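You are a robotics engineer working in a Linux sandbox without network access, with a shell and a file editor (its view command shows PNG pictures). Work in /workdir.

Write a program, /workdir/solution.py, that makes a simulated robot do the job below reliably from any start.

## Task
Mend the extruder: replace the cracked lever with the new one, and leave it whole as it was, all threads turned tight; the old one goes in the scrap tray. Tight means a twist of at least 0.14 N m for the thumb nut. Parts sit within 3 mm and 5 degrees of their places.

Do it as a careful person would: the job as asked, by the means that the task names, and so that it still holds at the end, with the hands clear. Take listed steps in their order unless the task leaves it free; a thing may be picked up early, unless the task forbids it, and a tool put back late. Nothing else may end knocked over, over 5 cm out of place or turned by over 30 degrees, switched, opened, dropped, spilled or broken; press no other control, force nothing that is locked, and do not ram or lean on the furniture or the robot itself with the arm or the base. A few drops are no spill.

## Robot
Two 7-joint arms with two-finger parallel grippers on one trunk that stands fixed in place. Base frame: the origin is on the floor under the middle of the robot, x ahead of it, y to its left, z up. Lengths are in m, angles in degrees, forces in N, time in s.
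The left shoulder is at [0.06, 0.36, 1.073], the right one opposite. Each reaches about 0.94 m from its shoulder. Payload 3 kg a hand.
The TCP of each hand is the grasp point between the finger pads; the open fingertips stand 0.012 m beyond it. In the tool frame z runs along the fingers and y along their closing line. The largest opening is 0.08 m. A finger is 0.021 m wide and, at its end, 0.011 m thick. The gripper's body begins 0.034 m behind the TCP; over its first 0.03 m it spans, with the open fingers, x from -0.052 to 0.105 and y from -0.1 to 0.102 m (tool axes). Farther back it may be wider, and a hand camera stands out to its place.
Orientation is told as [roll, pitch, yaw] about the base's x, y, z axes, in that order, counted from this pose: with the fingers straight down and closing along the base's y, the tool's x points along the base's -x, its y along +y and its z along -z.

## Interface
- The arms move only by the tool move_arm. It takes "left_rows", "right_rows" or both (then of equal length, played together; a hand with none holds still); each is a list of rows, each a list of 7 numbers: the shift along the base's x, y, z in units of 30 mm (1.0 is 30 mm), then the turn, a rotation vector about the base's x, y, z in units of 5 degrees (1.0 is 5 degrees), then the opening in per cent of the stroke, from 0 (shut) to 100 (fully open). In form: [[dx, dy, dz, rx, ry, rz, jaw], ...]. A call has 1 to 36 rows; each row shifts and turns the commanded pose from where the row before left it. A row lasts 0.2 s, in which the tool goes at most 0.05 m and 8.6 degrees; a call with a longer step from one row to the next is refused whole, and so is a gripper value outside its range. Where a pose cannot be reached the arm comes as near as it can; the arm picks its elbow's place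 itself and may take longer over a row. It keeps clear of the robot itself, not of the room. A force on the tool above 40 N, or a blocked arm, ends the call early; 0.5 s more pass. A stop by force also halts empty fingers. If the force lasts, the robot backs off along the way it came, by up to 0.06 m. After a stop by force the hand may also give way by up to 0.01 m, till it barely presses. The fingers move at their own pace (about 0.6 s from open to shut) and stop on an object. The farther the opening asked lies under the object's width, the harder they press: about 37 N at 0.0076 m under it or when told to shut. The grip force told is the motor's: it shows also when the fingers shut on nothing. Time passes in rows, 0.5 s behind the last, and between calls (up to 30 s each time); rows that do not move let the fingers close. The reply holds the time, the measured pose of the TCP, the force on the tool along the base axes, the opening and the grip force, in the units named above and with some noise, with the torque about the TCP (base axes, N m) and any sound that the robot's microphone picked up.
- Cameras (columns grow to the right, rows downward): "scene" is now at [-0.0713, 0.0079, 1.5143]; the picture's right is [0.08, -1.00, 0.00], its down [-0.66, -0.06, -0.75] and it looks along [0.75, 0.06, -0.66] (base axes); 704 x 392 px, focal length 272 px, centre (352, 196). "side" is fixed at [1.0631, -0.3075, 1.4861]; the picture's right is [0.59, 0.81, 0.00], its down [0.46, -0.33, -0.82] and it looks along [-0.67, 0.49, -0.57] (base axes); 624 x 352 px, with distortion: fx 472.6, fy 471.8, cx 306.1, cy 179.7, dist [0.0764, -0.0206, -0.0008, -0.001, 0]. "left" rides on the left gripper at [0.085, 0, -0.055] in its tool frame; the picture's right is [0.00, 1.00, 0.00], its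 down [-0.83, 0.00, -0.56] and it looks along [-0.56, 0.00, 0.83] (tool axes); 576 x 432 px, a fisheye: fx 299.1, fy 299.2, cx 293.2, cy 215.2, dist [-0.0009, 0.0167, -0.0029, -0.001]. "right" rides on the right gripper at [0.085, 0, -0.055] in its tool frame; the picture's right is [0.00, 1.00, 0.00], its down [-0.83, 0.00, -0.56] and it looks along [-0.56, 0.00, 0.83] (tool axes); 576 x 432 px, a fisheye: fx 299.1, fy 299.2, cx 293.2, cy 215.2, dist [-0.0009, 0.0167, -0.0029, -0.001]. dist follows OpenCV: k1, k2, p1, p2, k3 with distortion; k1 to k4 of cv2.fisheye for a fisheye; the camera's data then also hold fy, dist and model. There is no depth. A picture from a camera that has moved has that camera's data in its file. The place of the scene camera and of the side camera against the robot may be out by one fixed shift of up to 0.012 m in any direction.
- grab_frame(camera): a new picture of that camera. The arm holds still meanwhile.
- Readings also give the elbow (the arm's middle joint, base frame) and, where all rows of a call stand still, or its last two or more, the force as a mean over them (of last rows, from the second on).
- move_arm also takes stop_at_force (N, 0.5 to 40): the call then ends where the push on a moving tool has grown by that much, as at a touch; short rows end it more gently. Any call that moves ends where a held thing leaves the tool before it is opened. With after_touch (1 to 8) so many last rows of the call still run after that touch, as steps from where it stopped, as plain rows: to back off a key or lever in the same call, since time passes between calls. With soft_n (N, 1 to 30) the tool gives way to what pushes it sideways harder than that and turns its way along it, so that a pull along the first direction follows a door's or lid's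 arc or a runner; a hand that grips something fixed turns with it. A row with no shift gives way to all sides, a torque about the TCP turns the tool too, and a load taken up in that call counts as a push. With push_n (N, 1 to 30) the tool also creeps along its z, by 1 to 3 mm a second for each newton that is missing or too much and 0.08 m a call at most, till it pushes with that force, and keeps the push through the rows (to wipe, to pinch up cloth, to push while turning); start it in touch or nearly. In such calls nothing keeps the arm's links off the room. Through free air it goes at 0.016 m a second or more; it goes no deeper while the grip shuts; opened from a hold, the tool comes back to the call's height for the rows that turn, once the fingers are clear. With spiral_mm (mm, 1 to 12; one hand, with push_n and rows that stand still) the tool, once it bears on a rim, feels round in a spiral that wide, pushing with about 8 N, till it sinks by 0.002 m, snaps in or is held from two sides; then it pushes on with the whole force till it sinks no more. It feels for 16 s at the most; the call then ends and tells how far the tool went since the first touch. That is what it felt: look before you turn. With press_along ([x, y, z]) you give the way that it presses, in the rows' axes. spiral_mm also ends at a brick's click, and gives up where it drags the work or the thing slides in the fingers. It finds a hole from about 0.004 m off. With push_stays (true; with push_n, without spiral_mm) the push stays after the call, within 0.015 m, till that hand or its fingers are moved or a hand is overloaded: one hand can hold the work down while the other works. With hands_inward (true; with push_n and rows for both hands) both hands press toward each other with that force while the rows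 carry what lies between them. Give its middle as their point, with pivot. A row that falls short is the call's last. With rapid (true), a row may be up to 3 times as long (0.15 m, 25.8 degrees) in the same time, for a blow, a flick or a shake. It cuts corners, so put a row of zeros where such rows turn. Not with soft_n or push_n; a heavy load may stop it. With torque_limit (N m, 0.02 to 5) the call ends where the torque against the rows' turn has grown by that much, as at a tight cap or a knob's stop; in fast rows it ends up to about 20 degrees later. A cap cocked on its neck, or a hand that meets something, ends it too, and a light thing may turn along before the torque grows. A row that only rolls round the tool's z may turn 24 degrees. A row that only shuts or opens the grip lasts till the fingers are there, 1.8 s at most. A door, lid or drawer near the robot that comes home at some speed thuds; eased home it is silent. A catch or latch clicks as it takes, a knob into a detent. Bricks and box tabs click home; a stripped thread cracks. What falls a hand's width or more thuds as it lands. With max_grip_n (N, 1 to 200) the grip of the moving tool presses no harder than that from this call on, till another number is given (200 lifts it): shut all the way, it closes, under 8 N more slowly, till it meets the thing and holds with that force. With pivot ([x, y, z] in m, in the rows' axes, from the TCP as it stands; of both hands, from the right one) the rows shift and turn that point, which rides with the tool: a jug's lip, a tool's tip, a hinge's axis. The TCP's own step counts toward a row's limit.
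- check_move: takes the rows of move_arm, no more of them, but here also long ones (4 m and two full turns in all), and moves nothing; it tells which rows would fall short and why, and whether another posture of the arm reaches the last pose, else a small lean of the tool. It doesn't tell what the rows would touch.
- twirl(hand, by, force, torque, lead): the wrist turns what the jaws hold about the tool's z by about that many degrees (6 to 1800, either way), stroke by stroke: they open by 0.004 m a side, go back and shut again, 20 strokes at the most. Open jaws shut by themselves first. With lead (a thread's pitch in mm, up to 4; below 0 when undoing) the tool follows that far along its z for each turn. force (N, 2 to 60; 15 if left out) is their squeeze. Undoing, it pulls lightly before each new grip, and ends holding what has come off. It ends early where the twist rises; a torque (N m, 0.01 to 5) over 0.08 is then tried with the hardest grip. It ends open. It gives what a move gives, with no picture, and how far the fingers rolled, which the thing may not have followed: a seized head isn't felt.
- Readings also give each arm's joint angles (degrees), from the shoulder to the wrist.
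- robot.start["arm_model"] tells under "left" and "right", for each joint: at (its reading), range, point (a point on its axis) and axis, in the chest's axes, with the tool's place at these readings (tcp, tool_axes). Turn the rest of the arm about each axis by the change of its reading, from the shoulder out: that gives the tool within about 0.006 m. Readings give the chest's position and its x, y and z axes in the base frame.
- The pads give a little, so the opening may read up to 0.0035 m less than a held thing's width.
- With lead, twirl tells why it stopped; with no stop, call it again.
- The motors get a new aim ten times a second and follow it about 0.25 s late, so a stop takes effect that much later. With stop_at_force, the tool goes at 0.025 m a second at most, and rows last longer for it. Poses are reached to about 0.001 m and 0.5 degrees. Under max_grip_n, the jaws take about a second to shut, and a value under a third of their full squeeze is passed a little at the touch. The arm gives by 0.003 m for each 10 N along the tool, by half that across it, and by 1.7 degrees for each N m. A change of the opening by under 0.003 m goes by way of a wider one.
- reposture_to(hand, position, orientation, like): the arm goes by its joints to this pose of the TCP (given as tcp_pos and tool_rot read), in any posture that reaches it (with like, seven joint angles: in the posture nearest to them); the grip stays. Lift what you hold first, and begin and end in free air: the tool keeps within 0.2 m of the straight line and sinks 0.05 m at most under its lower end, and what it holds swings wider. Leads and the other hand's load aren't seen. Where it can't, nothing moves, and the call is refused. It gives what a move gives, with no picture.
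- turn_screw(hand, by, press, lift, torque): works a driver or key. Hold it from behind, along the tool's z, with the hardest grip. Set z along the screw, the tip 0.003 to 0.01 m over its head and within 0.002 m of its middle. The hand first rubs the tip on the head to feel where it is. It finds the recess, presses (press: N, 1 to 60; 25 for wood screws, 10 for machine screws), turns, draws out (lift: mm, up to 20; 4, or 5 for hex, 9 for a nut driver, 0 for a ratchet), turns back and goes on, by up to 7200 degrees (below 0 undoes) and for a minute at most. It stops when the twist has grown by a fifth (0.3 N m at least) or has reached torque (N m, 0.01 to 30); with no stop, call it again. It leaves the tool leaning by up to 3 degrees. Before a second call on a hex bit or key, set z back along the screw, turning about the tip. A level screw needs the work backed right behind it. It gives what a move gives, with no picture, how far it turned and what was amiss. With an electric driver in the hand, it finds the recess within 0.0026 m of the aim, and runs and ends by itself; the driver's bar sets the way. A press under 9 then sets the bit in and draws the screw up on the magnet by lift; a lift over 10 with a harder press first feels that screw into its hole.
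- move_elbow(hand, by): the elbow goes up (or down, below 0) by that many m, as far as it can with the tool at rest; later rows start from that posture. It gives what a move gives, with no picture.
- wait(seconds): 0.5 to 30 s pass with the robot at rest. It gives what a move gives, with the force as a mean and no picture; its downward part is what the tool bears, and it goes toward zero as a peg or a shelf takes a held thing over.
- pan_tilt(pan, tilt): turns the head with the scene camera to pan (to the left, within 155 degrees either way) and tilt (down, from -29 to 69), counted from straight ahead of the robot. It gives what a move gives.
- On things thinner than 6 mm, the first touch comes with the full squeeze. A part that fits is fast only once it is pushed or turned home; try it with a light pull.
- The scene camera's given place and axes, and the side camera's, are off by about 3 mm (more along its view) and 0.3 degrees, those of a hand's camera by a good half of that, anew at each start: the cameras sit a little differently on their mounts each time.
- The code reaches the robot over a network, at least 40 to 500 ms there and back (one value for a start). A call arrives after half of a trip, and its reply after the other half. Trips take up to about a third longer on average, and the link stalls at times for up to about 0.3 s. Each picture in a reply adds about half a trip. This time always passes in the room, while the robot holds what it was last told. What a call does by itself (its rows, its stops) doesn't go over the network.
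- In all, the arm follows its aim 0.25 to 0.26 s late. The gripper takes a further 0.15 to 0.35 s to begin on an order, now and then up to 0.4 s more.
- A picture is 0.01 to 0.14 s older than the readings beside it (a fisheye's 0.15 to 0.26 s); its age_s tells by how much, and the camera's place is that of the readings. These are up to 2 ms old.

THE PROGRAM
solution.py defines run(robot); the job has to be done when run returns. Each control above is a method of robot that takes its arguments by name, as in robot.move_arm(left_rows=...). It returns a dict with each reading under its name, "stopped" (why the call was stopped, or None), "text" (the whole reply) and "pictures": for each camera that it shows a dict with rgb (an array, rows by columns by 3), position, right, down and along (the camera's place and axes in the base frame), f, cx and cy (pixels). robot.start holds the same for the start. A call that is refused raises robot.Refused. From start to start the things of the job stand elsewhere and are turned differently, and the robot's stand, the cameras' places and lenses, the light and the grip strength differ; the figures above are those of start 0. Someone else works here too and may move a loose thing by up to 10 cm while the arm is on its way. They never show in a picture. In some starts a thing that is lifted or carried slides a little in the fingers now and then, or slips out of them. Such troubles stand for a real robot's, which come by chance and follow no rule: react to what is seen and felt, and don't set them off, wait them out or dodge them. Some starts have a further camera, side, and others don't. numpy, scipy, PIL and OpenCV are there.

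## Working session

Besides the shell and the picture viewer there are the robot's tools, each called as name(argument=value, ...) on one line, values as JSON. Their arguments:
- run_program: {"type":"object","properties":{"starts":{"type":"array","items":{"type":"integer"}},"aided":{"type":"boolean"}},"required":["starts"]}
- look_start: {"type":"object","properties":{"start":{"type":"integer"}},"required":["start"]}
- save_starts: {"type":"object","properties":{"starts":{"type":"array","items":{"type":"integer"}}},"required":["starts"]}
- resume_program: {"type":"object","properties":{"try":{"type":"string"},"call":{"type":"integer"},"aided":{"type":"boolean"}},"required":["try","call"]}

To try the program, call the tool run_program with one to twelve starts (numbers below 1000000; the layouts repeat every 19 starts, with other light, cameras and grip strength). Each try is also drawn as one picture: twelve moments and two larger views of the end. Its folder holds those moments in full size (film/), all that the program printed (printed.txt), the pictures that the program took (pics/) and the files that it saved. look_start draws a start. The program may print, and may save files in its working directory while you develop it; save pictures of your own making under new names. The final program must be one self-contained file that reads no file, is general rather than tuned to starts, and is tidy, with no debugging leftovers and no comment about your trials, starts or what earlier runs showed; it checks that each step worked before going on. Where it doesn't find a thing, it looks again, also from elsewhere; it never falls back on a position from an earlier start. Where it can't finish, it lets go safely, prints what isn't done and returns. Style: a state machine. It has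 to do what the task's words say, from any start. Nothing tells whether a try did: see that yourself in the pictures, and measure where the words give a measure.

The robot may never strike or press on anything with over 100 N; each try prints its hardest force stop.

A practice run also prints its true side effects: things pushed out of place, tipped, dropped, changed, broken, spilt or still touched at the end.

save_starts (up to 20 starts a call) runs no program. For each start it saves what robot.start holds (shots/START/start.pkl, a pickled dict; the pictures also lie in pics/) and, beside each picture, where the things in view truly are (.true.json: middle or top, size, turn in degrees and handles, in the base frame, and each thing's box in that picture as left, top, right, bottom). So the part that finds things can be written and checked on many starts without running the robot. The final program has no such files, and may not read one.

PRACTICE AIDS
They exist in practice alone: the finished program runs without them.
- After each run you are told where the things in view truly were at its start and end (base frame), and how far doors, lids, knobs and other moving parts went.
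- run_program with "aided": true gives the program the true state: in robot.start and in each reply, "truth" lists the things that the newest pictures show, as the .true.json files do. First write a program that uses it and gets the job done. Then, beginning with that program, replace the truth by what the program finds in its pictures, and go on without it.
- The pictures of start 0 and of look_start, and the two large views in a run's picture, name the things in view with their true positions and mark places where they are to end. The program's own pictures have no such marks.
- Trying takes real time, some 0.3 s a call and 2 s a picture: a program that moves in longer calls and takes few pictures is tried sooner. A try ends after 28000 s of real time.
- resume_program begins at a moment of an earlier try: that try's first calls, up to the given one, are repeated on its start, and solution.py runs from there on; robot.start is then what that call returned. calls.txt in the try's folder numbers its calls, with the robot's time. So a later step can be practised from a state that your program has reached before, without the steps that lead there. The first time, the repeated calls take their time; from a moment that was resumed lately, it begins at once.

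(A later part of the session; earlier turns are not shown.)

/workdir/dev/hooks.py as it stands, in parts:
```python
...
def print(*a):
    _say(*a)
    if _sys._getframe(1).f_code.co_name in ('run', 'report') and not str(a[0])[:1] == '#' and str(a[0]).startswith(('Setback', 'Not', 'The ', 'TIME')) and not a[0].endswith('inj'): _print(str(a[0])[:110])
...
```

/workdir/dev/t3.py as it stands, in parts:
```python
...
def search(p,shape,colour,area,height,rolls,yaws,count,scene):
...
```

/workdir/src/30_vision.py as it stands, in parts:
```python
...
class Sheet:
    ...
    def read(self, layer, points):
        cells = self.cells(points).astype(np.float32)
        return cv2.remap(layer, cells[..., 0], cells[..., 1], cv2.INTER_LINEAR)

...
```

```bash
cd /workdir; cat src/70_job.py; cat dev/build.sh; cat dev/slip.py; cat dev/tr.sh; ls dev runs
```

```text
# ---------------------------------------------------------------------------
# The job, as a state machine
# ---------------------------------------------------------------------------

class State(enum.Enum):
    FIND_EXTRUDER = "find the extruder"
    SURVEY = "look over the bench"
    UNDO_NUTS = "undo the thumb nuts"
    LIFT_COVER = "lift off the cover"
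    SCRAP_OLD_LEVER = "put the cracked lever in the scrap tray"
    FIT_NEW_LEVER = "fit the new lever"
    FIT_COVER = "refit the cover"
    FIT_NUTS = "tighten the thumb nuts"
    INSPECT = "inspect the work"
    RECOVER = "recover"
    WITHDRAW = "withdraw"
    DONE = "done"


MOST_SETBACKS, MOST_STEPS = 12, 60
NUT_LEAN, DIRECT_ENOUGH = 10, 4.5


class Job:
    """Each state does one checked step and names the next state, which may be itself."""

    def __init__(self, robot):
        self.robot, self.worker = robot, Worker(robot)
        self.bench = self.resumed = self.part = None
        self.setbacks, self.steps = collections.Counter(), collections.Counter()
        self.inspected = False

    def run(self):
        state = State.FIND_EXTRUDER
        while state is not State.DONE:
            self.steps[state] += 1
            try:
                following = getattr(self, state.name.lower())()
            except (Setback, self.robot.Refused) as setback:
                print(f"Setback ({state.value}): {setback}")
                self.setbacks[state] += 1
                self.worker.failures[self.worker.arm, self.part] += 0.5
                following = State.WITHDRAW if state is State.WITHDRAW else State.RECOVER
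                if state is not State.RECOVER:
                    self.resumed = state
            if self.setbacks[following] >= MOST_SETBACKS or self.steps[following] >= MOST_STEPS:
                following = State.DONE if following is State.WITHDRAW else State.WITHDRAW
            if following is not state:
                print(following.value.capitalize())
            state = following
        self.report()

    # -- States ---------------------------------------------------------------

    def find_extruder(self):
        worker = self.worker
        for picture in self.first_pictures():
            place, quality, _ = extruder_in(picture)
            if quality > 0.7:
                self.bench = worker.bench = Bench(place)
                top = raised(place, TRAVEL_HEIGHT) @ FINGERS_DOWN
                worker.use(min(worker.arms, key=lambda arm: arm.posture(top)[1] + worker.failures[arm, None] / 5))
                return State.SURVEY
        raise Setback("the extruder is nowhere to be seen")

    def survey(self):
        self.worker.survey()
        return State.UNDO_NUTS

    def undo_nuts(self):
        nuts = sorted((nut for nut in self.bench.nuts if not self.bench.is_aside(nut)),
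                      key=lambda nut: (not nut.arm, bool(nut.seat)))
        if not nuts:
            return State.LIFT_COVER
        self.part = nut = nuts[0]
        if nut.seat:
            self.worker.unscrew(nut)
        else:
            self.set_aside(nut, self.over_studs(NUT_SEATS[:1]), NUT_LEAN)
        return State.UNDO_NUTS

    def lift_cover(self):
        self.part = cover = self.bench.cover
        if self.bench.is_aside(cover):
            return State.SCRAP_OLD_LEVER
        self.set_aside(cover, [(0, self.bench.seat_place(COVER_SEAT))])
        return State.LIFT_COVER

    def scrap_old_lever(self):
        bench, worker = self.bench, self.worker
        self.part = lever = bench.old_lever
        if bench.in_tray(lever):
            return State.INSPECT if bench.new_lever.seat else State.FIT_NEW_LEVER
        if self.is_known(bench.tray) and self.is_known(lever):
            place = self.bring_towards(lever, bench.places_in_tray())
            picture = place is not None and worker.hover(lever, place, 0.035)
            planned = bench.tray.place
            if picture and worker.sight(bench.tray, picture) and apart(planned, bench.tray.place) < 4 * MM \
                    and angle_between(planned, bench.tray.place) < 5:
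                worker.put(lever, bench.tray.place @ inverse(planned) @ place)
        return State.SCRAP_OLD_LEVER

    def fit_new_lever(self):
        return State.FIT_COVER if self.fit(self.bench.new_lever, LEVER_SEAT) else State.FIT_NEW_LEVER

    def fit_cover(self):
        return State.FIT_NUTS if self.fit(self.bench.cover, COVER_SEAT) else State.FIT_COVER

    def fit_nuts(self):
        bench, worker = self.bench, self.worker
        nuts = sorted((nut for nut in bench.nuts if not nut.tight), key=lambda nut: (not nut.arm, not nut.lost, not nut.seat))
        if not nuts:
            return State.INSPECT
        self.part = nut = nuts[0]
        if nut.seat:
            worker.tighten(nut)
        elif self.is_known(nut):
            seat = next(seat for seat in NUT_SEATS if not bench.in_seat(seat))
            place = self.bring_towards(nut, self.over_studs([seat]), NUT_LEAN)
            if place is not None and worker.hover(nut, place, 0):
                worker.start_thread(nut, seat)
        return State.FIT_NUTS

    def inspect(self):
        bench, worker = self.bench, self.worker
        self.part = None
        for part in (bench.tray, bench.old_lever):
            if not part.lost:
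                picture = worker.view_by_any_arm(bench.tray.centre, (0.03, 0, 0.13))
                part.lost = not (picture and worker.sight(part, picture))
        if not bench.in_tray(bench.old_lever):
            return State.SCRAP_OLD_LEVER
        top = apply(bench.extruder, (0, 0, 0.07))
        pictures = worker.views_round(top, (0.02, 0, 0.06), 2)
        for part in (bench.cover, *bench.nuts):
            if not (pictures and worker.sits(part, pictures)):
                raise Setback(f"the {part.name} is not seen in its seat")
        self.inspected = True
        return State.WITHDRAW

    def recover(self):
        """Notes what has left the fingers and gets the hand into free air."""
        worker = self.worker
        part = worker.load
        if part and not worker.arm.holds(part.width):
            part.lose()
        elif part and worker.arm.is_held_back() and worker.arm.holds(part.width):
            worker.let_go(part, part.place, self.bench.seat_at(part, part.place))
        if worker.arm and worker.bench and not worker.load:
            if worker.arm.opening == 0:
                worker.arm.set_fingers(worker.arm.gap + RELEASE)
            worker.rise()
            if worker.arm.is_wound_up():
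                worker.arm.park()
        return self.resumed

    def withdraw(self):
        worker = self.worker
        if worker.load and worker.arm.holds(worker.load.width):
            self.lay_down(worker.load)
        worker.rise()
        if worker.arm:
            worker.arm.park()
        return State.DONE

    # -- Steps that several states share --------------------------------------

    def first_pictures(self):
        """The pictures that there are at the start, then new ones from places in front of the robot."""
        if not self.setbacks[State.FIND_EXTRUDER]:
            yield from (Picture(self.robot.start["pictures"][arm.side], arm) for arm in self.worker.arms)
        self.bench = self.worker.bench = None
        for arm in self.worker.arms:
            self.worker.use(arm)
            for x, y, yaw in ((0.42, -0.25, 0), (0.55, -0.3, 0), (0.45, -0.1, 30), (0.45, -0.1, -40)):
                arm.go(flat(*arm.shoulder + (x, y * arm.sense, 0.14), yaw * arm.sense) @ FINGERS_DOWN)
                yield arm.look()

    def is_known(self, part):
        """True if the part's place is known; else it is looked for."""
        if part.lost:
            self.worker.hunt(part)
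            return False
        return True

    def over_studs(self, seats):
        return [(0, self.bench.seat_place(seat) @ flat(0, 0, 0.02, yaw)) for seat in seats for yaw in range(0, 360, 36)]

    def planner(self, part):
        return Planner(self.bench, part, self.worker.arm_costs(part))

    def carry_out(self, part, move):
        """Takes the part or, if it is in the hand, sets it down as planned."""
        if move is None:
            self.right(part)
        elif not part.arm:
            self.worker.take(part, move)
        elif self.worker.hover(part, move.place, 0.025):
            self.worker.put(part, move.place)

    def lay_down(self, part):
        move = self.planner(part).as_held()
        if not move:
            raise Setback(f"there is no room for the {part.name}")
        self.worker.lay_down(part, move.place)

    def right(self, part):
        """One step for a part that is the wrong way up or too close to something for the fingers."""
        worker, planner = self.worker, self.planner(part)
        give, take = planner.hand_over(worker.arms) or (None, None)
        if part.arm and not give:
            self.lay_down(part)
        elif part.arm:
            if worker.hover(part, give.place, 0):
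                worker.hand_over(part, take)
        elif give:
            worker.use(take.arm)
            worker.take(part, give)
        else:
            drag = None if part.seat else planner.drag()
            if not drag:
                raise Setback(f"there is no way to move the {part.name}")
            worker.drag(part, *drag)

    def set_aside(self, part, goals, most_lean=50):
        """One step of moving a part to a free place, if possible one from which it can go on to a goal."""
        if self.is_known(part):
            planner = self.planner(part)
            move = planner.stopover(goals, most_lean)[1] if goals else None
            self.carry_out(part, move or planner.direct(planner.free_places())[1] or planner.tipping())

    def bring_towards(self, part, goals, most_lean=50):
        """One step towards a goal. Gives the goal once the part is in the hand and can go right there."""
        planner = self.planner(part)
        cost, move = planner.direct(goals, most_lean=most_lean)
        if part.arm and move:
            return move.place
        if cost > DIRECT_ENOUGH:
            detour, stopover = planner.stopover(goals, most_lean)
            move = stopover if detour < cost else move
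        if move:
            self.carry_out(part, move)
        else:
            self.set_aside(part, None)
        return None

    def fit(self, part, seat):
        """One step of fitting a part. True once it sits."""
        self.part = part
        if not part.seat and self.is_known(part):
            place = self.bring_towards(part, [(0, self.bench.seat_place(seat))])
            if place is not None and self.worker.hover(part, place, part.entry + 0.012):
                self.worker.insert(part, seat)
        return bool(part.seat)

    def report(self):
        bench = self.bench
        undone = [state.value for state, done in (
            (State.SCRAP_OLD_LEVER, bench and bench.in_tray(bench.old_lever)),
            (State.FIT_NEW_LEVER, bench and bench.new_lever.seat),
            (State.FIT_COVER, bench and bench.new_lever.seat and bench.cover.seat),
            (State.FIT_NUTS, bench and all(nut.tight for nut in bench.nuts)),
            (State.INSPECT, self.inspected)) if not done]
        print("Not done: " + "; ".join(undone) if undone else "The extruder is mended.")


def run(robot):
    Job(robot).run()
#!/bin/bash
cd /workdir; cat src/*.py > solution.py
[ "$1" = dev ] && cat dev/hooks.py >> solution.py
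[ -n "$2" ] && cat $2 dev/states.py >> solution.py
python3 -c "import ast;ast.parse(open('solution.py').read())" && wc -l solution.py

# ===== practice-only: lets go of the load now and then, to test the recovery =====
import random as _random
_RATE, _MOST = 0.4, 4
_job_init = Job.__init__
def _init(self, robot):
    global _JOB; _JOB = self; _job_init(self, robot); _random.seed(str(robot.start['left_tcp_pos']) + str(robot.start['pictures']['left']['rgb'].sum()))
Job.__init__ = _init
_follow, _count = Arm.follow, [0]
def _slipping(self, poses, **options):
    part = _JOB.worker.load
    if _sys._getframe(1).f_code.co_name == 'carry' and _count[0] < _MOST and _random.random() < _RATE:
        _count[0] += 1
        high = [i for i, T in enumerate(poses) if (T @ part.held)[2, 3] > _JOB.bench.level + 0.05]
        k = _random.choice(high or [0]); poses = list(poses) + [poses[-1]] * 5
        if k > 30: self.play(poses[:k - 9]); poses = poses[k - 10:]; k = 10
        rows = [np.r_[(e - s)[:3, 3] / ROW_SHIFT, turn_between(s, e) / ROW_TURN, 0 if i < k - 1 else 100 * (part.width + 0.001) / STROKE].tolist() for i, (s, e) in enumerate(zip(poses[:k + 4], poses[1:k + 5]))]
        at = poses[k + 1] @ part.held; uv = apply(inverse(_JOB.bench.extruder) @ at, part.middle) * 1000
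        _print(f'DROP #{self.robot.n + 1} {part.name} uv {uv.round()}'); _say(f'DROP {part.name} uv {uv.round()}')
        self.reply = self.robot.move_arm(**{self.side + '_rows': rows})
        self.shift(np.zeros(3))
        if not _JOB.worker.arm.holds(part.width): raise Setback('inj')
        raise Setback('injected, but still held')
    return _follow(self, poses, **options)
Arm.follow = _slipping
MOST_SETBACKS = 6
_hunt = Worker.hunt
def _hunt_once(self, part):
    try: _hunt(self, part)
    except Setback as e:
        if 'nowhere' in str(e): _print('NOT FOUND', part.name); raise _Cap()
        raise
    uv = apply(inverse(self.bench.extruder) @ part.place, part.middle) * 1000
    _print(f'  found #{self.arm.robot.n} uv {uv.round()} lean {lean_of(part.place):.0f}', part.seat or '')
Worker.hunt = _hunt_once
#!/bin/bash
# usage: tr.sh run from to [width]
awk -v a=$2 -v b=$3 '/^#[0-9]+/{n=substr($1,2)+0} n>=a&&n<=b' /workdir/runs/$1/trace.txt | grep -v "go<rise\|look<\|^   saved\|recognise<examine\|examine<hunt\|go<travel<view" | sed 's/; the commanded pose.*//; s/the force on the tool changed by as much as was asked/FORCE/; s/<carry_out//; s/ j3 -\?[0-9]*//; s/  */ /g' | cut -c1-${4:-190}
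dev:
base.py
base2.py
build.sh
chroma.py
col.py
crop.py
e1.py
e2.py
e3.py
e4.py
e5.py
e6.py
e7.py
e8.py
e9.py
ed.py
geo.py
gym_nut.py
hooks.py
lay.py
lib.py
resume.sh
slip.py
states.py
t1.py
t10.py
t11.py
t12.py
t13.py
t14.py
t15.py
t16.py
t17.py
t18.py
t19.py
t2.py
t20.py
t21.py
t22.py
t23.py
t24.py
t25.py
t26.py
t27.py
t28.py
t29.py
t3.py
t30.py
t4.py
t5.py
t6.py
t7.py
t8.py
t9.py
tr.sh
twists.py
view.py

runs:
002_start2
003_start2
004_start2
005_start2
006_start0
007_start0
008_start0
009_start0
010_start0
011_start0
012_start15
012_start3
012_start7
013_start0
013_start1
013_start10
013_start11
013_start12
013_start13
013_start17
013_start2
013_start4
013_start6
013_start8
013_start9
014_start5
015_start21
015_start23
015_start24
015_start27
015_start28
015_start29
015_start30
015_start32
015_start33
015_start35
015_start36
015_start37
016_start33
017_start33
018_start38
018_start39
018_start40
018_start42
019_start41
019_start43
019_start44
019_start45
019_start46
019_start47
019_start48
019_start49
020_start50
020_start51
020_start52
020_start53
020_start54
020_start55
020_start56
020_start57
020_start58
020_start59
020_start60
020_start62
021_start41
021_start45
021_start47
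021_start49
022_start44
022_start45
022_start46
022_start47
022_start48
022_start49
022_start63
022_start64
022_start65
022_start66
022_start67
022_start68
023_start69
024_start47
025_start44
025_start47
025_start63
025_start64
026_start44
026_start64
026_start66
027_start70
027_start74
027_start75
027_start78
027_start80
027_start81
027_start84
027_start85
027_start86
027_start87
028_start46
028_start48
028_start63
028_start65
028_start67
028_start68
```

```bash
cd /workdir; dev/build.sh; cat dev/hooks.py dev/states.py; cat dev/t30.py; cat dev/lib.py
```

```text
2027 solution.py


# ===== practice-only logging =====
import pickle as _pickle, sys as _sys, time as _time
np.set_printoptions(precision=2, suppress=True, linewidth=200)
_trace = open('trace.txt', 'w') if __name__ != '__main__' else None
_print = print
def _say(*a):
    _print(*a, file=_trace); _trace.flush()
def print(*a):
    _say(*a)
    if _sys._getframe(1).f_code.co_name in ('run', 'report') and not str(a[0])[:1] == '#' and str(a[0]).startswith(('Setback', 'Not', 'The ', 'TIME')) and not a[0].endswith('inj'): _print(str(a[0])[:110])
_NAMES = ('thumb nut', 'extruder cover', 'new lever', 'cracked lever', 'scrap tray')
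def _six(T): return np.r_[T[:3, 3] * 1000, Rotation.from_matrix(T[:3, :3]).as_rotvec(degrees=True)]
def _stack(skip=2, n=3):
    f, out = _sys._getframe(skip), []
    while f and len(out) < n:
        if f.f_code.co_name not in ('play', '<listcomp>', '<genexpr>', 'call', '<lambda>', 'fitted', 'follow', '_slipping', 'best_first', '_hunt_once'): out.append(f.f_code.co_name)
        f = f.f_back
    return '<'.join(out)
class _Cap(BaseException): pass
class _Proxy:
    def __init__(s, robot, record=True):
        s.robot, s.start, s.Refused, s.n, s.truth = robot, robot.start, robot.Refused, 0, {}
        s.side = 'left'; s.file = open('log.pkl', 'wb') if record else None
        s.save(('start', None, robot.start))
    def save(s, entry):
        if s.file:
            name, k, r = entry
            if isinstance(r, dict) and r.get('pictures'):
                r = dict(r); r['pictures'] = {c: {**p, 'rgb': cv2.imencode('.png', np.ascontiguousarray(p['rgb']))[1]} for c, p in r['pictures'].items()}
            _pickle.dump((name, k, r), s.file); s.file.flush()
    def __getattr__(s, name):
        def call(**k):
            s.n += 1
            try: r = getattr(s.robot, name)(**k)
            except s.Refused as e:
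                s.save((name, k, 'REFUSED ' + str(e))); print(f'#{s.n} REFUSED', name, _stack(), e); raise
            s.save((name, k, r))
            if r.get('time_s', 0) > 2200: raise _Cap()
            side = k.get('hand') or k.get('camera') or ('left' if 'left_rows' in k else 'right' if 'right_rows' in k else getattr(s, 'side', 'left'))
            s.side = side
            o = f'#{s.n} {r.get("time_s", "")} {side[0].upper()} {_stack()}'
            if name == 'move_arm':
                rows = np.array(k[side + '_rows']); o += f' n{len(rows)} d{rows[:, :3].sum(0) * 30} r{rows[:, 5].sum() * 5:.0f}'
            if side + '_tcp_pos' in r and (name != 'wait' or 'twist' in o):
                g = lambda q: r.get(side + '_' + q)
                o += f' | {np.array(g("tcp_pos")) * 1000} {g("tool_rot")} F{g("mean force") or g("wrist_force")} T{g("torque")[2]} g{g("finger_gap") * 1000:.1f}/{g("gripper_force"):.0f} j3 {g("joint angles")[2]:.0f} j7 {g("joint angles")[6]:.0f}'
            if r.get('stopped'): o += ' STOP ' + r['stopped'][:110]
            o += ''.join(' !' + l[:200] for l in r.get('text', '').split('\n') if 'reach' in l or 'sound' in l or 'heard' in l)
            for t in r.get('truth') or []:
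                if t['name'] in _NAMES and 'centre' in t:
                    v = (tuple(t['centre']), t['yaw'], t['tilt']); key = (t['name'], v)
                    if key not in s.truth and (name == 'grab_frame' or r.get('stopped')): o += f'\n      TRUE {t["name"]} {v}'; s.truth[key] = 1
            if name != 'wait' or 'twist' in o: print(o)
            return r
        return call
_fit, _calibrate, _direct, _stop = fit, calibrate, Planner.direct, Planner.stopover
def fit(pictures, shape, guess, scene, spread, axes=None, reaches=(8, 4, 2, 2)):
    F = _fit(pictures, shape, guess, scene, spread, axes, reaches); place, q, ev = F; who = _stack()
    if not who.startswith(('extruder_in', 'candidates', 'suspects')):
        A = flat(*apply(guess, middle_of(shape))) if axes is None else axes
        print(f'   fit {who} {shape[0].colour} q {q:.2f} e {ev:.1f} at {apply(place, middle_of(shape)) * 1000} yaw {yaw_of(place):.1f} lean {lean_of(place):.1f} moved {_six(inverse(A) @ place @ inverse(guess) @ A)}')
    return F
def calibrate(arm, pictures, shape, guess, spread):
    F = _calibrate(arm, pictures, shape, guess, spread); place, q, _ = F
    print(f'   calibrated {arm.side} q {q:.2f} mount {_six(arm.mount)} extruder {_six(place)} from {_six(guess)}'); return F
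def _told(f):
    def g(self, *a, **k):
        t = _time.process_time(); c, m = f(self, *a, **k)
        if _sys._getframe(1).f_code.co_name != 'stopover':
            if m: T = inverse(m.grip.held); l, y = lean_and_yaw(T)
            print(f'   plan {f.__name__} {self.part.name} {_time.process_time() - t:.1f}s cost {c:.1f}', m and f'{m.arm.side} grip {T[:3, 3] * 1000} lean {l} yaw {y:.0f} -> uv {apply(inverse(self.bench.extruder) @ m.place, self.part.middle) * 1000} {wrap(yaw_of(m.place) - yaw_of(self.bench.extruder)):.0f}')
        return c, m
    return g
Planner.direct, Planner.stopover = _told(_direct), _told(_stop)
_run = run
def run(robot):
    try: _run(_Proxy(robot))
    except _Cap: print('TIME CAP')
    for _ in range(1): print('.')

# ===== practice-only: saves the job's state before each step, and takes it up again =====
import io as _io, os as _os, base64 as _b64, zlib as _zlib
_SAVED = globals().get('_SAVED')
def _globals_by_id():
    return {id(v): k for k, v in globals().items() if isinstance(v, type) and v.__module__ == Job.__module__ or (k.isupper() and isinstance(v, (list, tuple)) and v and not k.startswith('_'))}
def _dump(job, state):
    names, out = _globals_by_id(), _io.BytesIO()
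    class P(_pickle.Pickler):
        def persistent_id(s, o):
            if o is job.robot: return 'robot'
            if isinstance(o, State): return 'State.' + o.name
            return names.get(id(o))
    replies = [a.reply for a in job.worker.arms]
    for a in job.worker.arms: a.reply = {k: v for k, v in a.reply.items() if k != 'pictures'}
    P(out).dump((job.__dict__, state))
    for a, r in zip(job.worker.arms, replies): a.reply = r
    open(f'state_{job.robot.n:04d}.bin', 'wb').write(_zlib.compress(out.getvalue()))
    _say(f'   saved at call {job.robot.n} before {state.name}')
def _load(text, robot):
    class U(_pickle.Unpickler):
        def persistent_load(s, name): return robot if name == 'robot' else eval(name)
    return U(_io.BytesIO(_zlib.decompress(_b64.b64decode(text)))).load()
def _saving(state, f):
    def g(self):
        if getattr(self, '_pending', None):
            following, self._pending = self._pending, None; return following
        if self.bench and _sys._getframe(1).f_code.co_name == 'run': _dump(self, state)
        return f(self)
    return g
for _s in State:
    if _s is not State.DONE: setattr(Job, _s.name.lower(), _saving(_s, getattr(Job, _s.name.lower())))
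if _SAVED:
    def _resumed_init(self, robot):
        global _JOB; _JOB = self
        d, state = _load(_SAVED, robot); self.__dict__.update(d); self._pending = state; robot.n = _CALL
        self.setbacks.clear(); self.worker.failures.clear()
        for part in self.bench.parts:
            part.mishaps = collections.Counter()
            if part in self.bench.nuts: part.rolls = (0, 180, 90, -90)
            part.handles = NUT_HANDLES if part in self.bench.nuts else COVER_HANDLES if part is self.bench.cover else part.handles if part is self.bench.tray else LEVER_HANDLES
    Job.__init__ = _resumed_init
import sys; sys.path.insert(0,'dev')
exec(open('dev/lib.py').read())
import time
def gs(g): T=inverse(g.held); return f'h{g.handle} {(T[:3,3]*1000).round()} z{T[:3,2].round(2)}'
for a in sys.argv[1:]:
    run,n,which=a.split(':'); d,s=load_state(run,int(n)); b=d['bench']; w=d['worker']
    part=dict(n0=b.nuts[0],n1=b.nuts[1],cover=b.cover,old=b.old_lever,new=b.new_lever)[which]
    part.handles=NUT_HANDLES if part in b.nuts else COVER_HANDLES if part is b.cover else LEVER_HANDLES
    print(a,part.lost,six(part.place),lean_of(part.place).__round__())
    P=Planner(b,part,{a:0 for a in w.arms}); t=time.time()
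    for name,goals in (('goal',b.places_in_tray() if which=='old' else [(0,b.seat_place(part.seats[0]))]),('free',b.free_places(part,w.arms))):
        c,m=P.direct(goals); print('  ',name,m and (round(c,1),m.arm.side,gs(m.grip),lean_and_yaw(part.place@m.grip.tool),round(lean_of(m.place))),'%.1fs'%(time.time()-t))
    if not m:
        h=P.hand_over(w.arms)
        for m in h or (): T=m.place@inverse(m.grip.held); print('     ',m.arm.side,gs(m.grip),'at',T[:3,3],'z',T[:3,2].round(2))
import glob,pickle,sys,os
sys.path.insert(0,'/workdir/dev')
for f in sorted(glob.glob('/workdir/src/*.py')):
    exec(compile(open(f).read(),f,'exec'))
from view import load,montage
np.set_printoptions(precision=3,suppress=True,linewidth=170)
class FakeArm:
    def __init__(s): s.mount=np.eye(4); s.woods=[]
CAM_IN_TOOL=np.eye(4); CAM_IN_TOOL[:3]=np.c_[[0,1,0],[-0.8268,0,-0.5625],[-0.5625,0,0.8268],[0.085,0,-0.055]]
CAM_IN_TOOL[:3,:3]=Rotation.from_matrix(CAM_IN_TOOL[:3,:3]).as_matrix()
def pic(f,arm):
    d=load(f); T=np.eye(4); T[:3,:3]=d['R']; T[:3,3]=d['tcp']; arm.tool=T; arm.gap=d.get('gap',0.08)
    p=Picture(d,arm); p.name=os.path.basename(f)[:-4]; return p
def draw(p,items,scene,reach=3,sc=3,crop=True):
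    im=cv2.resize(p.rgb[:,:,::-1].astype(np.uint8),None,fx=sc,fy=sc,interpolation=cv2.INTER_CUBIC); allp=[]
    def px(r): return (p.pixels(r)+0.5)*sc-0.5
    for shape,place in items:
        for piece,h,pts,rays,ac in visible_edges(p,shape,place,scene):
            for q in px(rays): cv2.circle(im,tuple(np.round(q*4).astype(int)),4,(255,0,0),-1,cv2.LINE_AA,2); allp.append(q)
        ed=measure_edges(p,shape,place,scene,reach); pts,pl=ed[:2]; v=inverse(p.camera)@place
        r=unit(apply(v,pts)); m=misses(v,ed)
        for q,e in zip(px(r-(m*PIXEL)[:,None]*pl),m): cv2.circle(im,tuple(np.round(q*4).astype(int)),4,(255,0,255) if abs(e)<1 else (0,0,255),-1,cv2.LINE_AA,2)
    if crop and allp:
        a=np.maximum(np.min(allp,0)-15*sc,0).astype(int); b=(np.max(allp,0)+15*sc).astype(int); im=im[a[1]:b[1],a[0]:b[0]].copy()
    cv2.putText(im,getattr(p,'name',''),(5,18),0,0.6,(255,0,255),2)
    return im
def rect(p,place,z,x0,x1,y0,y1,res=0.125):
    u,v=np.meshgrid(np.arange(x0,x1,res),np.arange(y1,y0,-res))
    return p.sample(p.rgb,apply(inverse(p.camera)@place,np.stack([u,v,u*0+z],-1)*MM))
def gridded(im,x0,x1,y0,y1,res=0.125,step=5,tag=''):
    im=np.ascontiguousarray(np.clip(im,0,255).astype(np.uint8)[:,:,::-1])
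    for x in range(int(math.ceil(x0/step))*step,int(x1),step):
        for y in range(int(math.ceil(y0/step))*step,int(y1),step):
            cv2.drawMarker(im,(int(round((x-x0)/res)),int(round((y1-y)/res))),(255,0,255),cv2.MARKER_CROSS,5 if x%10 or y%10 else 9,1)
            if x==int(math.ceil(x0/step))*step and y%10==0: cv2.putText(im,str(y),(0,int((y1-y)/res)-3),0,0.45,(255,255,0),1)
        if x%10==0: cv2.putText(im,str(x),(int((x-x0)/res)-8,12),0,0.45,(255,255,0),1)
    cv2.putText(im,tag,(30,32),0,0.6,(255,0,255),2)
    return im
def run8():
    arm=FakeArm(); arm.mount=pose(np.array([0.68,1.58,-0.36])*MM,[0.07,-0.063,0.065]); E=flat(0.6664,0.0834,0.9,-135)@flat(0.00022,-0.00034,0.0002,-0.1)
    return arm,E,lambda *ns:[pic(glob.glob(f'runs/008_start0/g_{n:02d}*.pkl')[0],arm) for n in ns]

def stats(P,items,scene):
    S=collections.defaultdict(list)
    for p in P:
        for k,(s,pl) in enumerate(items):
            for j,piece in enumerate(s):
                ed=measure_edges(p,[piece],pl,scene,3); a=ed.points; v=inverse(p.camera)@pl; m=misses(v,ed)
                for q,e,d in zip(a,m,np.linalg.norm(apply(v,a),axis=1)):
                    h=[i for i,(x,y,r) in enumerate(piece.holes) if abs(np.hypot(q[0]-x,q[1]-y)-r)<1e-5]
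                    S[(k,j,'hole%d'%h[0] if h else 'top' if q[2]>piece.z1-1e-6 else 'bot' if q[2]<piece.z0+1e-6 else 'vert')].append((e,e*PIXEL*d*1000))
    for k in sorted(S): print('  ',k,len(S[k]),'px %.2f +- %.2f  mm %.2f'%(np.median(S[k],0)[0],np.std(S[k],0)[0],np.median(S[k],0)[1]))
def six(T): return np.r_[T[:3,3]*1000,Rotation.from_matrix(T[:3,:3]).as_rotvec(degrees=True)].round(2)

import re
class Log:
    """log.pkl of a run: .entries[n] = (name, kwargs, reply); .pic(n) Picture with calibrated mount; .truth(n)"""
    def __init__(s, folder):
        folder=sorted(glob.glob(f'/workdir/runs/{folder}*'))[0]; s.folder=folder
        s.entries=[]; f=open(folder+'/log.pkl','rb')
        try:
            while True: s.entries.append(pickle.load(f))
        except Exception: pass
        s.mount={}; s.E=None; s.woods={}
        for l in open(folder+('/trace.txt' if os.path.exists(folder+'/trace.txt') else '/printed.txt')):
            m=re.match(r'\s+calibrated (\w+) q \S+ mount \[(.*?)\] extruder \[(.*?)\]',l)
            if m:
                a,b=(np.array(m.group(k).split(),float) for k in (2,3)); s.mount[m.group(1)]=pose(a[:3]*MM,a[3:]); s.E=pose(b[:3]*MM,b[3:])
        s.frames=[n for n,e in enumerate(s.entries) if e[0]=='grab_frame' and isinstance(e[2],dict)]
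    def reply(s,n):
        while not (isinstance(s.entries[n][2],dict) and 'left_tcp_pos' in s.entries[n][2]): n-=1
        return s.entries[n][2]
    def pic(s,n):
        side=s.entries[n][1]['camera']; d=dict(s.entries[n][2]['pictures'][side]); d['rgb']=cv2.imdecode(d['rgb'],1)
        a=Arm.__new__(Arm); a.side=side; a.reply=s.reply(n); a.mount=s.mount.get(side,np.eye(4)); a.woods=s.woods.setdefault(side,[])
        p=Picture(d,a); p.name=f'{os.path.basename(s.folder)} #{n}'; return p
    def truth(s,n): return s.entries[n][2].get('truth') or []

import zlib,io
def load_state(run,n):
    """(job dict, state) saved at or before call n"""
    fs=sorted(glob.glob(f'/workdir/runs/{run}*/state_*.bin')); f=[f for f in fs if int(f[-8:-4])<=n][-1]
    class U(pickle.Unpickler):
        def persistent_load(s,name): return None if name=='robot' else eval(name)
    return U(io.BytesIO(zlib.decompress(open(f,'rb').read()))).load()

_load_state=load_state
def load_state(run,n,L=None):
    d,s=_load_state(run,n); b=d['bench']
    for part in b.parts:
        part.mishaps=collections.Counter()
        if part in b.nuts: part.rolls=(0,180,90,-90)
    if not hasattr(b,'showed'):
        L=L or Log(run); first=_load_state(run,int(sorted(glob.glob(f'/workdir/runs/{run}*/state_*.bin'))[1][-8:-4]))[0]['bench']
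        first.seen=first.seen*0; first.showed={c:first.seen.copy() for c in ('wood','grey','green','yellow','orange','red')}
        for k in L.frames[5:8]: first.note_colours(L.pic(k))
        b.seen,b.showed=first.seen,first.showed
    return d,s
```

```bash
cd /workdir; cat runs/028_start63/printed.txt | cut -c1-220; dev/tr.sh 028_start63 415 470 200 | grep -v "fit "
```

```text
DROP #70 thumb nut uv [-33.  -1. 100.]
  found #88 uv [-30. -16.  82.] lean 0 (-30, -16, 73)
DROP #158 thumb nut uv [-52. -34.  94.]
  found #179 uv [-91. -52.   6.] lean 0 
DROP #190 cover uv [ 0. -0. 97.]
  found #208 uv [-0. -1. 75.] lean 0 (0, 0, 67)
DROP #255 new lever uv [53.  3. 94.]
  found #276 uv [65. 32. 13.] lean 9 
  found #300 uv [72. 31. 12.] lean 7 
  found #325 uv [77. 29. 11.] lean 8 
  found #350 uv [79. 31. 11.] lean 22 
  found #375 uv [86. 27. 10.] lean 7 
  found #400 uv [98. 21.  6.] lean 0 
  found #425 uv [115.   1.   6.] lean 0 
Setback (fit the new lever): stopped in row 9 (right hand): the force on the tool passed its limit at 42 N (th
Setback (fit the new lever): stopped in row 5 (right hand): the force on the tool passed its limit at 50 N (th
Setback (fit the new lever): stopped in row 5 (right hand): the force on the tool passed its limit at 51 N (th
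Setback (fit the new lever): stopped in row 5 (right hand): the force on the tool passed its limit at 55 N (th
Setback (fit the new lever): stopped in row 5 (right hand): the force on the tool passed its limit at 41 N (th
Not done: fit the new lever; refit the cover; tighten the thumb nuts; inspect the work
 plan direct new lever 0.0s cost 1.1 right grip [72.5 0. 13. ] lean [0. 0. 0.] yaw 180 -> uv [18.07 12.85 60. ] 0
#427 1088.5 R go<travel<take n16 d[ 14.72 -31.73 0.16] r-128 | [ 489.1 -164.2 1024.5] [0.1, 0.0, 41.5] F[0.6, 0.4, 0.1] T0.01 g22.2/0 j7 -17
#428 1092.5 R go<travel<take n6 d[ 1.02 -1.03 -83.65] r0 | [ 490.4 -166.9 940.5] [0.1, 0.0, 42.2] F[0.0, -1.2, -0.6] T0.0 g22.2/0 j7 -18
#431 1095.0 R go<take n1 d[0.03 2.15 0.26] r-0 | [ 490.7 -165.2 940.5] [0.1, 0.0, 42.2] F[0.1, 0.4, 0.0] T-0.01 g22.2/0 j7 -18
#432 1096.8 R go<take n6 d[ -0.27 0.45 -27.64] r-0 | [ 490.3 -163.3 914. ] [0.1, -0.1, 41.7] F[0.1, 0.0, -0.1] T0.0 g22.2/0 j7 -17
#433 1097.9 R shift<align<take n2 d[ 0.13 -1.45 0. ] r0 | [ 490.8 -165.6 913.3] [0.1, -0.1, 41.7] F[0.3, 1.1, 0.1] T-0.04 g22.2/0 j7 -18
#434 1098.9 R shift<align<take n2 d[-0.37 0.85 0. ] r0 | [ 490.2 -164.1 913.7] [0.0, -0.1, 41.7] F[1.0, 0.6, 0.5] T-0.02 g22.2/0 j7 -17
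#435 1100.4 R shift<set_fingers<take n1 d[0. 0. 0.] r0 | [ 490.2 -164.2 913.6] [-0.4, 0.0, 41.7] F[0.01, -0.09, -0.01] T0.02 g10.0/36 j7 -17
#436 1101.8 R shift<take n4 d[ 0. 0. 20.] r0 | [ 490.2 -164.4 932.5] [-0.4, 0.1, 41.7] F[0.0, 0.8, -0.1] T0.05 g10.0/36 j7 -17
 plan direct new lever 0.0s cost 0.1 right grip [72.24 0. 13.84] lean [0. 0. 0.] yaw 180 -> uv [18.07 12.85 60. ] 0
 TRUE new lever ((0.552, -0.113, 0.973), -134.0, 17)
Recover
#438 1106.3 R shift<is_held_back<recover n6 d[0. 0. 8.] r0 | [ 530.1 -137.6 1000.2] [0.7, 1.2, 45.1] F[0.0, -0.1, 0.2] T0.01 g10.0/36 j7 -20
Fit the new lever
 plan direct new lever 0.0s cost 0.1 right grip [72.24 0. 13.84] lean [0. 0. 0.] yaw 180 -> uv [18.07 12.85 60. ] 0
 TRUE new lever ((0.554, -0.114, 0.974), -135.0, 19)
Recover
#440 1109.8 R shift<is_held_back<recover n6 d[0. 0. 8.] r0 | [ 534. -136.7 1001.3] [0.5, 1.2, 45.5] F[0.3, 0.2, 0.8] T0.02 g10.0/36 j7 -20
Fit the new lever
 plan direct new lever 0.0s cost 0.1 right grip [72.24 0. 13.84] lean [0. 0. 0.] yaw 180 -> uv [18.07 12.85 60. ] 0
 TRUE new lever ((0.559, -0.113, 0.976), -136.0, 20)
Recover
#442 1113.3 R shift<is_held_back<recover n6 d[0. 0. 8.] r0 | [ 542.9 -132.9 1001.3] [0.0, 1.6, 44.8] F[0.9, -1.0, -0.9] T-0.03 g9.9/36 j7 -19
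Fit the new lever
 plan direct new lever 0.0s cost 0.1 right grip [72.24 0. 13.84] lean [0. 0. 0.] yaw 180 -> uv [18.07 12.85 60. ] 0
 TRUE new lever ((0.56, -0.113, 0.977), -135.0, 22)
Recover
#444 1116.8 R shift<is_held_back<recover n6 d[0. 0. 8.] r0 | [ 545.3 -130.2 1002.6] [0.1, 1.5, 44.9] F[0.1, -0.6, -0.5] T-0.02 g10.1/36 j7 -19
Fit the new lever
 plan direct new lever 0.0s cost 0.1 right grip [72.24 0. 13.84] lean [0. 0. 0.] yaw 180 -> uv [18.07 12.85 60. ] 0
 TRUE new lever ((0.56, -0.113, 0.976), -135.0, 21)
Recover
#446 1120.5 R shift<is_held_back<recover n6 d[0. 0. 8.] r0 | [ 546.1 -129.7 1003.8] [0.4, 1.1, 45.1] F[0.2, -0.8, -0.1] T0.01 g10.0/36 j7 -20
Withdraw
 plan direct new lever 0.1s cost 4.3 right grip [72.24 0. 13.84] lean [0. 0. 0.] yaw 180 -> uv [ 97.08 -36.3 6. ] -75
#447 1126.2 R carry<lay_down<lay_down n19 d[-75.82 43.49 -64.8 ] r-75 | [469.6 -84.8 941.3] [0.3, -0.7, -29.9] F[-2.7, 0.9, 10.2] T-0.04 g10.0/36 j7 65
#448 1127.7 R shift<lay_down<lay_down n34 d[ 0. 0. -40.] r0 | [468.9 -85.7 939. ] [0.2, -0.2, -29.3] F[-0.2, -0.3, 1.3] T0.03 g10.0/36 j7 64 STOP stopped in row 4 (right hand): FORCE
 TRUE new lever ((0.489, -0.095, 0.92), 151.0, 19)
#449 1129.3 R shift<set_fingers<let_go n1 d[0. 0. 0.] r0 | [469.2 -86.9 939. ] [0.0, 0.3, -29.8] F[0.12, 0.23, 0.06] T-0.01 g16.9/0 j7 63
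#450 1130.7 R shift<let_go<lay_down n4 d[ 0. 0. 28.] r0 | [470. -86.6 967.1] [0.1, 0.2, -29.8] F[-0.4, 0.0, -0.4] T0.01 g16.9/0 j7 63
#452 1134.4 R go<park<withdraw n10 d[ -80.5 -312.9 229.8] r30 | [ 389.3 -401.1 1252.2] [0.2, -0.3, 0.0] F[0.3, 0.5, -0.1] T-0.02 g16.9/0 j7 7
Done
.
```

```bash
cd /workdir; grep -n -A3 "^#43[5-9]\|^#44[0-1]" runs/028_start63/trace.txt | cut -c1-330 | head -50; ls runs/028_start63 runs/028_start63/film | head -80
```

```text
829:#435 1100.4 R shift<set_fingers<take n1 d[0. 0. 0.] r0 | [ 490.2 -164.2  913.6] [-0.4, 0.0, 41.7] F[0.01, -0.09, -0.01] T0.02 g10.0/36 j3 -2 j7 -17
830:#436 1101.8 R shift<take<carry_out n4 d[ 0.  0. 20.] r0 | [ 490.2 -164.4  932.5] [-0.4, 0.1, 41.7] F[0.0, 0.8, -0.1] T0.05 g10.0/36 j3 -2 j7 -17
831-   saved at call 436 before FIT_NEW_LEVER
832-   plan direct new lever 0.0s cost 0.1 right grip [72.24  0.   13.84] lean [0. 0. 0.] yaw 180 -> uv [18.07 12.85 60.  ] 0
833:#437 1104.5 R carry<hover<fit n10 d[78.72 58.34 60.5 ] r3 | [ 530.8 -137.9  992.5] [0.8, 1.2, 45.2] F[-3.8, -3.1, 2.2] T-0.01 g10.0/36 j3 -2 j7 -20 STOP stopped in row 9 (right hand): the force on the tool passed its limit at 42 N (the readings are from after the
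834-      TRUE new lever ((0.552, -0.113, 0.973), -134.0, 17)
835-Setback (fit the new lever): stopped in row 9 (right hand): the force on the tool passed its limit at 42 N (the readings are from after the stop); the commanded pose is now the measured one
836-Recover
--
838:#438 1106.3 R shift<is_held_back<recover n6 d[0. 0. 8.] r0 | [ 530.1 -137.6 1000.2] [0.7, 1.2, 45.1] F[0.0, -0.1, 0.2] T0.01 g10.0/36 j3 -1 j7 -20
839-Fit the new lever
840-   saved at call 438 before FIT_NEW_LEVER
841-   plan direct new lever 0.0s cost 0.1 right grip [72.24  0.   13.84] lean [0. 0. 0.] yaw 180 -> uv [18.07 12.85 60.  ] 0
842:#439 1107.9 R carry<hover<fit n6 d[38.82 31.54 -7.2 ] r-0 | [ 534.4 -136.1  993.8] [0.5, 1.2, 45.5] F[0.5, 0.4, -0.2] T0.02 g10.0/36 j3 -1 j7 -20 STOP stopped in row 5 (right hand): the force on the tool passed its limit at 50 N (the readings are from after the
843-      TRUE new lever ((0.554, -0.114, 0.974), -135.0, 19)
844-Setback (fit the new lever): stopped in row 5 (right hand): the force on the tool passed its limit at 50 N (the readings are from after the stop); the commanded pose is now the measured one
845-Recover
--
847:#440 1109.8 R shift<is_held_back<recover n6 d[0. 0. 8.] r0 | [ 534.  -136.7 1001.3] [0.5, 1.2, 45.5] F[0.3, 0.2, 0.8] T0.02 g10.0/36 j3 -1 j7 -20
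848-Fit the new lever
849-   saved at call 440 before FIT_NEW_LEVER
850-   plan direct new lever 0.0s cost 0.1 right grip [72.24  0.   13.84] lean [0. 0. 0.] yaw 180 -> uv [18.07 12.85 60.  ] 0
851:#441 1111.4 R carry<hover<fit n6 d[34.92 30.64 -8.3 ] r-1 | [ 542.  -132.2  994.9] [-0.2, 1.7, 44.7] F[-0.7, -0.2, 0.5] T-0.03 g10.0/36 j3 -1 j7 -19 STOP stopped in row 5 (right hand): the force on the tool passed its limit at 51 N (the readings are from after the
852-      TRUE new lever ((0.559, -0.113, 0.976), -136.0, 20)
853-Setback (fit the new lever): stopped in row 5 (right hand): the force on the tool passed its limit at 51 N (the readings are from after the stop); the commanded pose is now the measured one
854-Recover
runs/028_start63:
calls.txt
film
film.png
log.pkl
pics
printed.txt
solution.py
state_0018.bin
state_0027.bin
state_0069.bin
state_0071.bin
state_0073.bin
state_0088.bin
state_0104.bin
state_0114.bin
state_0157.bin
state_0159.bin
state_0161.bin
state_0179.bin
state_0189.bin
state_0191.bin
state_0193.bin
state_0208.bin
state_0216.bin
state_0225.bin
state_0235.bin
state_0244.bin
state_0254.bin
state_0256.bin
state_0258.bin
state_0276.bin
state_0282.bin
state_0300.bin
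state_0306.bin
state_0325.bin
state_0331.bin
state_0350.bin
state_0356.bin
state_0375.bin
state_0381.bin
state_0400.bin
state_0406.bin
state_0425.bin
state_0436.bin
state_0437.bin
state_0438.bin
state_0439.bin
state_0440.bin
state_0441.bin
state_0442.bin
state_0443.bin
state_0444.bin
state_0445.bin
state_0446.bin
trace.txt

runs/028_start63/film:
00_0s.png
01_37s.png
02_66s.png
03_99s.png
04_148s.png
05_221s.png
06_272s.png
07_386s.png
08_605s.png
09_851s.png
10_956s.png
11_1135s.png
```

```bash
cd /workdir; python3 - <<'E'
import glob,re
import numpy as np
for f in sorted(glob.glob('runs/0[12]*/trace.txt')):
    if f<'runs/015': continue
    last=None;prev=[]
    L=open(f).read().split('\n')
    i=0
    while i<len(L):
        l=L[i]
        if l.startswith('#'): last=l
        if l.startswith('   fit check_hold'):
            grp=[]
            while L[i].startswith('   fit check_hold'):
                m=re.search(r'(\w+) q (\S+) .*moved \[(.*?)\]',L[i]); lean=float(re.search(r'lean (\S+)',L[i]).group(1)); grp.append((float(m.group(2)),m.group(1),np.array(m.group(3).split(),float),lean)); i+=1
            best=grp[0]
            for g in grp[1:]:
                if g[0]>best[0]+0.15: best=g
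            if best is not grp[0] or np.linalg.norm(best[2][:3])>2.5 or best[0]<0.5:
                print(f[5:-10],last.split()[0],L[i-len(grp)].split()[1],best[1],'q0',grp[0][0],'q',best[0],best[2].round(1),'lean',best[3],len(grp))
            continue
        i+=1
E
grep -c "" runs/0*/printed.txt | wc -l; grep -h "passed its limit" runs/01[5-9]*/trace.txt runs/02*/trace.txt | grep "^#" | awk '{print $4}' | sort | uniq -c
```

```text
018_start39 #205 check_hold<hover<carry_out grey q0 0.18 q 0.18 [ 0. -0. -0. -0. -0.  0.] lean 0.3 8
018_start39 #209 check_hold<put<carry_out grey q0 0.18 q 0.77 [ 1.5 -0.2  2.7  0.   5.1 -0. ] lean 15.0 3
018_start39 #274 check_hold<hover<scrap_old_lever yellow q0 0.34 q 0.71 [-0.1 -0.2 -0.3  0.1  4.6  0.3] lean 4.7 2
020_start55 #180 check_hold<hover<fit orange q0 0.83 q 0.83 [ 3.2 -0.   0.2  0.   0.2 -0.6] lean 0.2 2
020_start57 #182 check_hold<hover<fit orange q0 0.3 q 0.81 [ 1.3  0.   2.2 -0.  -8.1  0.3] lean 8.0 2
021_start41 #313 check_hold<hover<fit green q0 0.6 q 0.77 [ 0.4  0.4 -1.2 -0.4  0.6 -0.4] lean 0.8 2
022_start45 #227 check_hold<hover<fit green q0 0.07 q 0.66 [-1.9  0.2  0.4 -0.2 15.8 -0.2] lean 16.2 2
022_start47 #171 check_hold<hover<carry_out grey q0 0.5 q 0.77 [ 0.6  0.1 -0.6  0.  -8.4  0. ] lean 8.5 2
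022_start47 #417 check_hold<hover<fit_nuts grey q0 0.54 q 0.77 [ 1.5 -0.1 -1.3  0.  -3.1 -0. ] lean 3.2 2
022_start49 #242 check_hold<hover<carry_out green q0 0.3 q 0.76 [-0.8  0.   4.7  0.1  0.6 -0.1] lean 0.6 2
022_start49 #329 check_hold<hover<fit orange q0 0.54 q 0.81 [ 0.3  0.1  0.1 -0.  -3.7  0.1] lean 3.8 2
022_start63 #355 check_hold<hover<fit green q0 0.33 q 0.72 [ 0.4 -0.1  4.3  0.   0.  -0. ] lean 0.2 2
022_start63 #463 check_hold<start_thread<fit_nuts grey q0 0.39 q 0.56 [ 0.3  0.  -0.9 -0.   3.8  0. ] lean 6.2 8
022_start63 #579 check_hold<hover<fit_nuts grey q0 0.54 q 0.83 [-0.3  0.3  3.6 -0.   4.6  0. ] lean 5.0 2
022_start64 #258 check_hold<hover<fit orange q0 0.81 q 0.81 [ 2.8 -0.4  0.3  0.  -0.  -0.1] lean 0.2 2
022_start64 #302 check_hold<hover<carry_out grey q0 0.48 q 0.71 [ 3.2  0.  -4.1  0.   2.8 -0. ] lean 32.1 2
022_start68 #225 check_hold<hover<scrap_old_lever yellow q0 0.36 q 0.83 [ 1.1  0.   1.4 -0.  -8.7  0.2] lean 8.8 2
025_start44 #162 check_hold<hover<carry_out grey q0 0.47 q 0.47 [-2.   0.1 -0.1 -0.   0.1  0. ] lean 109.9 8
025_start47 #139 check_hold<hover<carry_out grey q0 0.47 q 0.47 [-0.9 -0.2  0.1  0.   0.1 -0. ] lean 109.8 8
025_start63 #183 check_hold<hover<carry_out grey q0 0.97 q 0.97 [-2.6 -0.3 -0.1  0.   0.  -0.1] lean 35.0 2
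026_start44 #436 check_hold<hover<carry_out grey q0 0.38 q 0.38 [-0.6  0.  -0.  -0.  -0.   0. ] lean 29.6 8
027_start80 #177 check_hold<hover<fit orange q0 0.82 q 0.82 [ 2.6  0.3  0.2 -0.1  0.3  0.4] lean 0.4 2
028_start48 #234 check_hold<hover<fit orange q0 0.81 q 0.81 [ 3.4  0.  -0.6  0.   0.9 -0.5] lean 0.8 2
028_start63 #238 check_hold<hover<scrap_old_lever yellow q0 0.62 q 0.89 [ 0.1 -0.2 -0.2  0.1  2.4  0. ] lean 2.7 2
028_start68 #212 check_hold<hover<scrap_old_lever yellow q0 0.14 q 0.14 [-0.3  0.   0.  -0.   0.   0.3] lean 0.1 8
028_start68 #216 check_hold<put<scrap_old_lever yellow q0 0.15 q 0.15 [ 1.2  0.3 -0.  -0.   0.   0.3] lean 0.2 8
105
      5 carry<hover<fit
      1 carry<hover<scrap_old_lever
      2 go<travel<drag
      3 roll<stroke<unscrew
      1 shift<set_fingers<take
      1 shift<sink<start_thread
```

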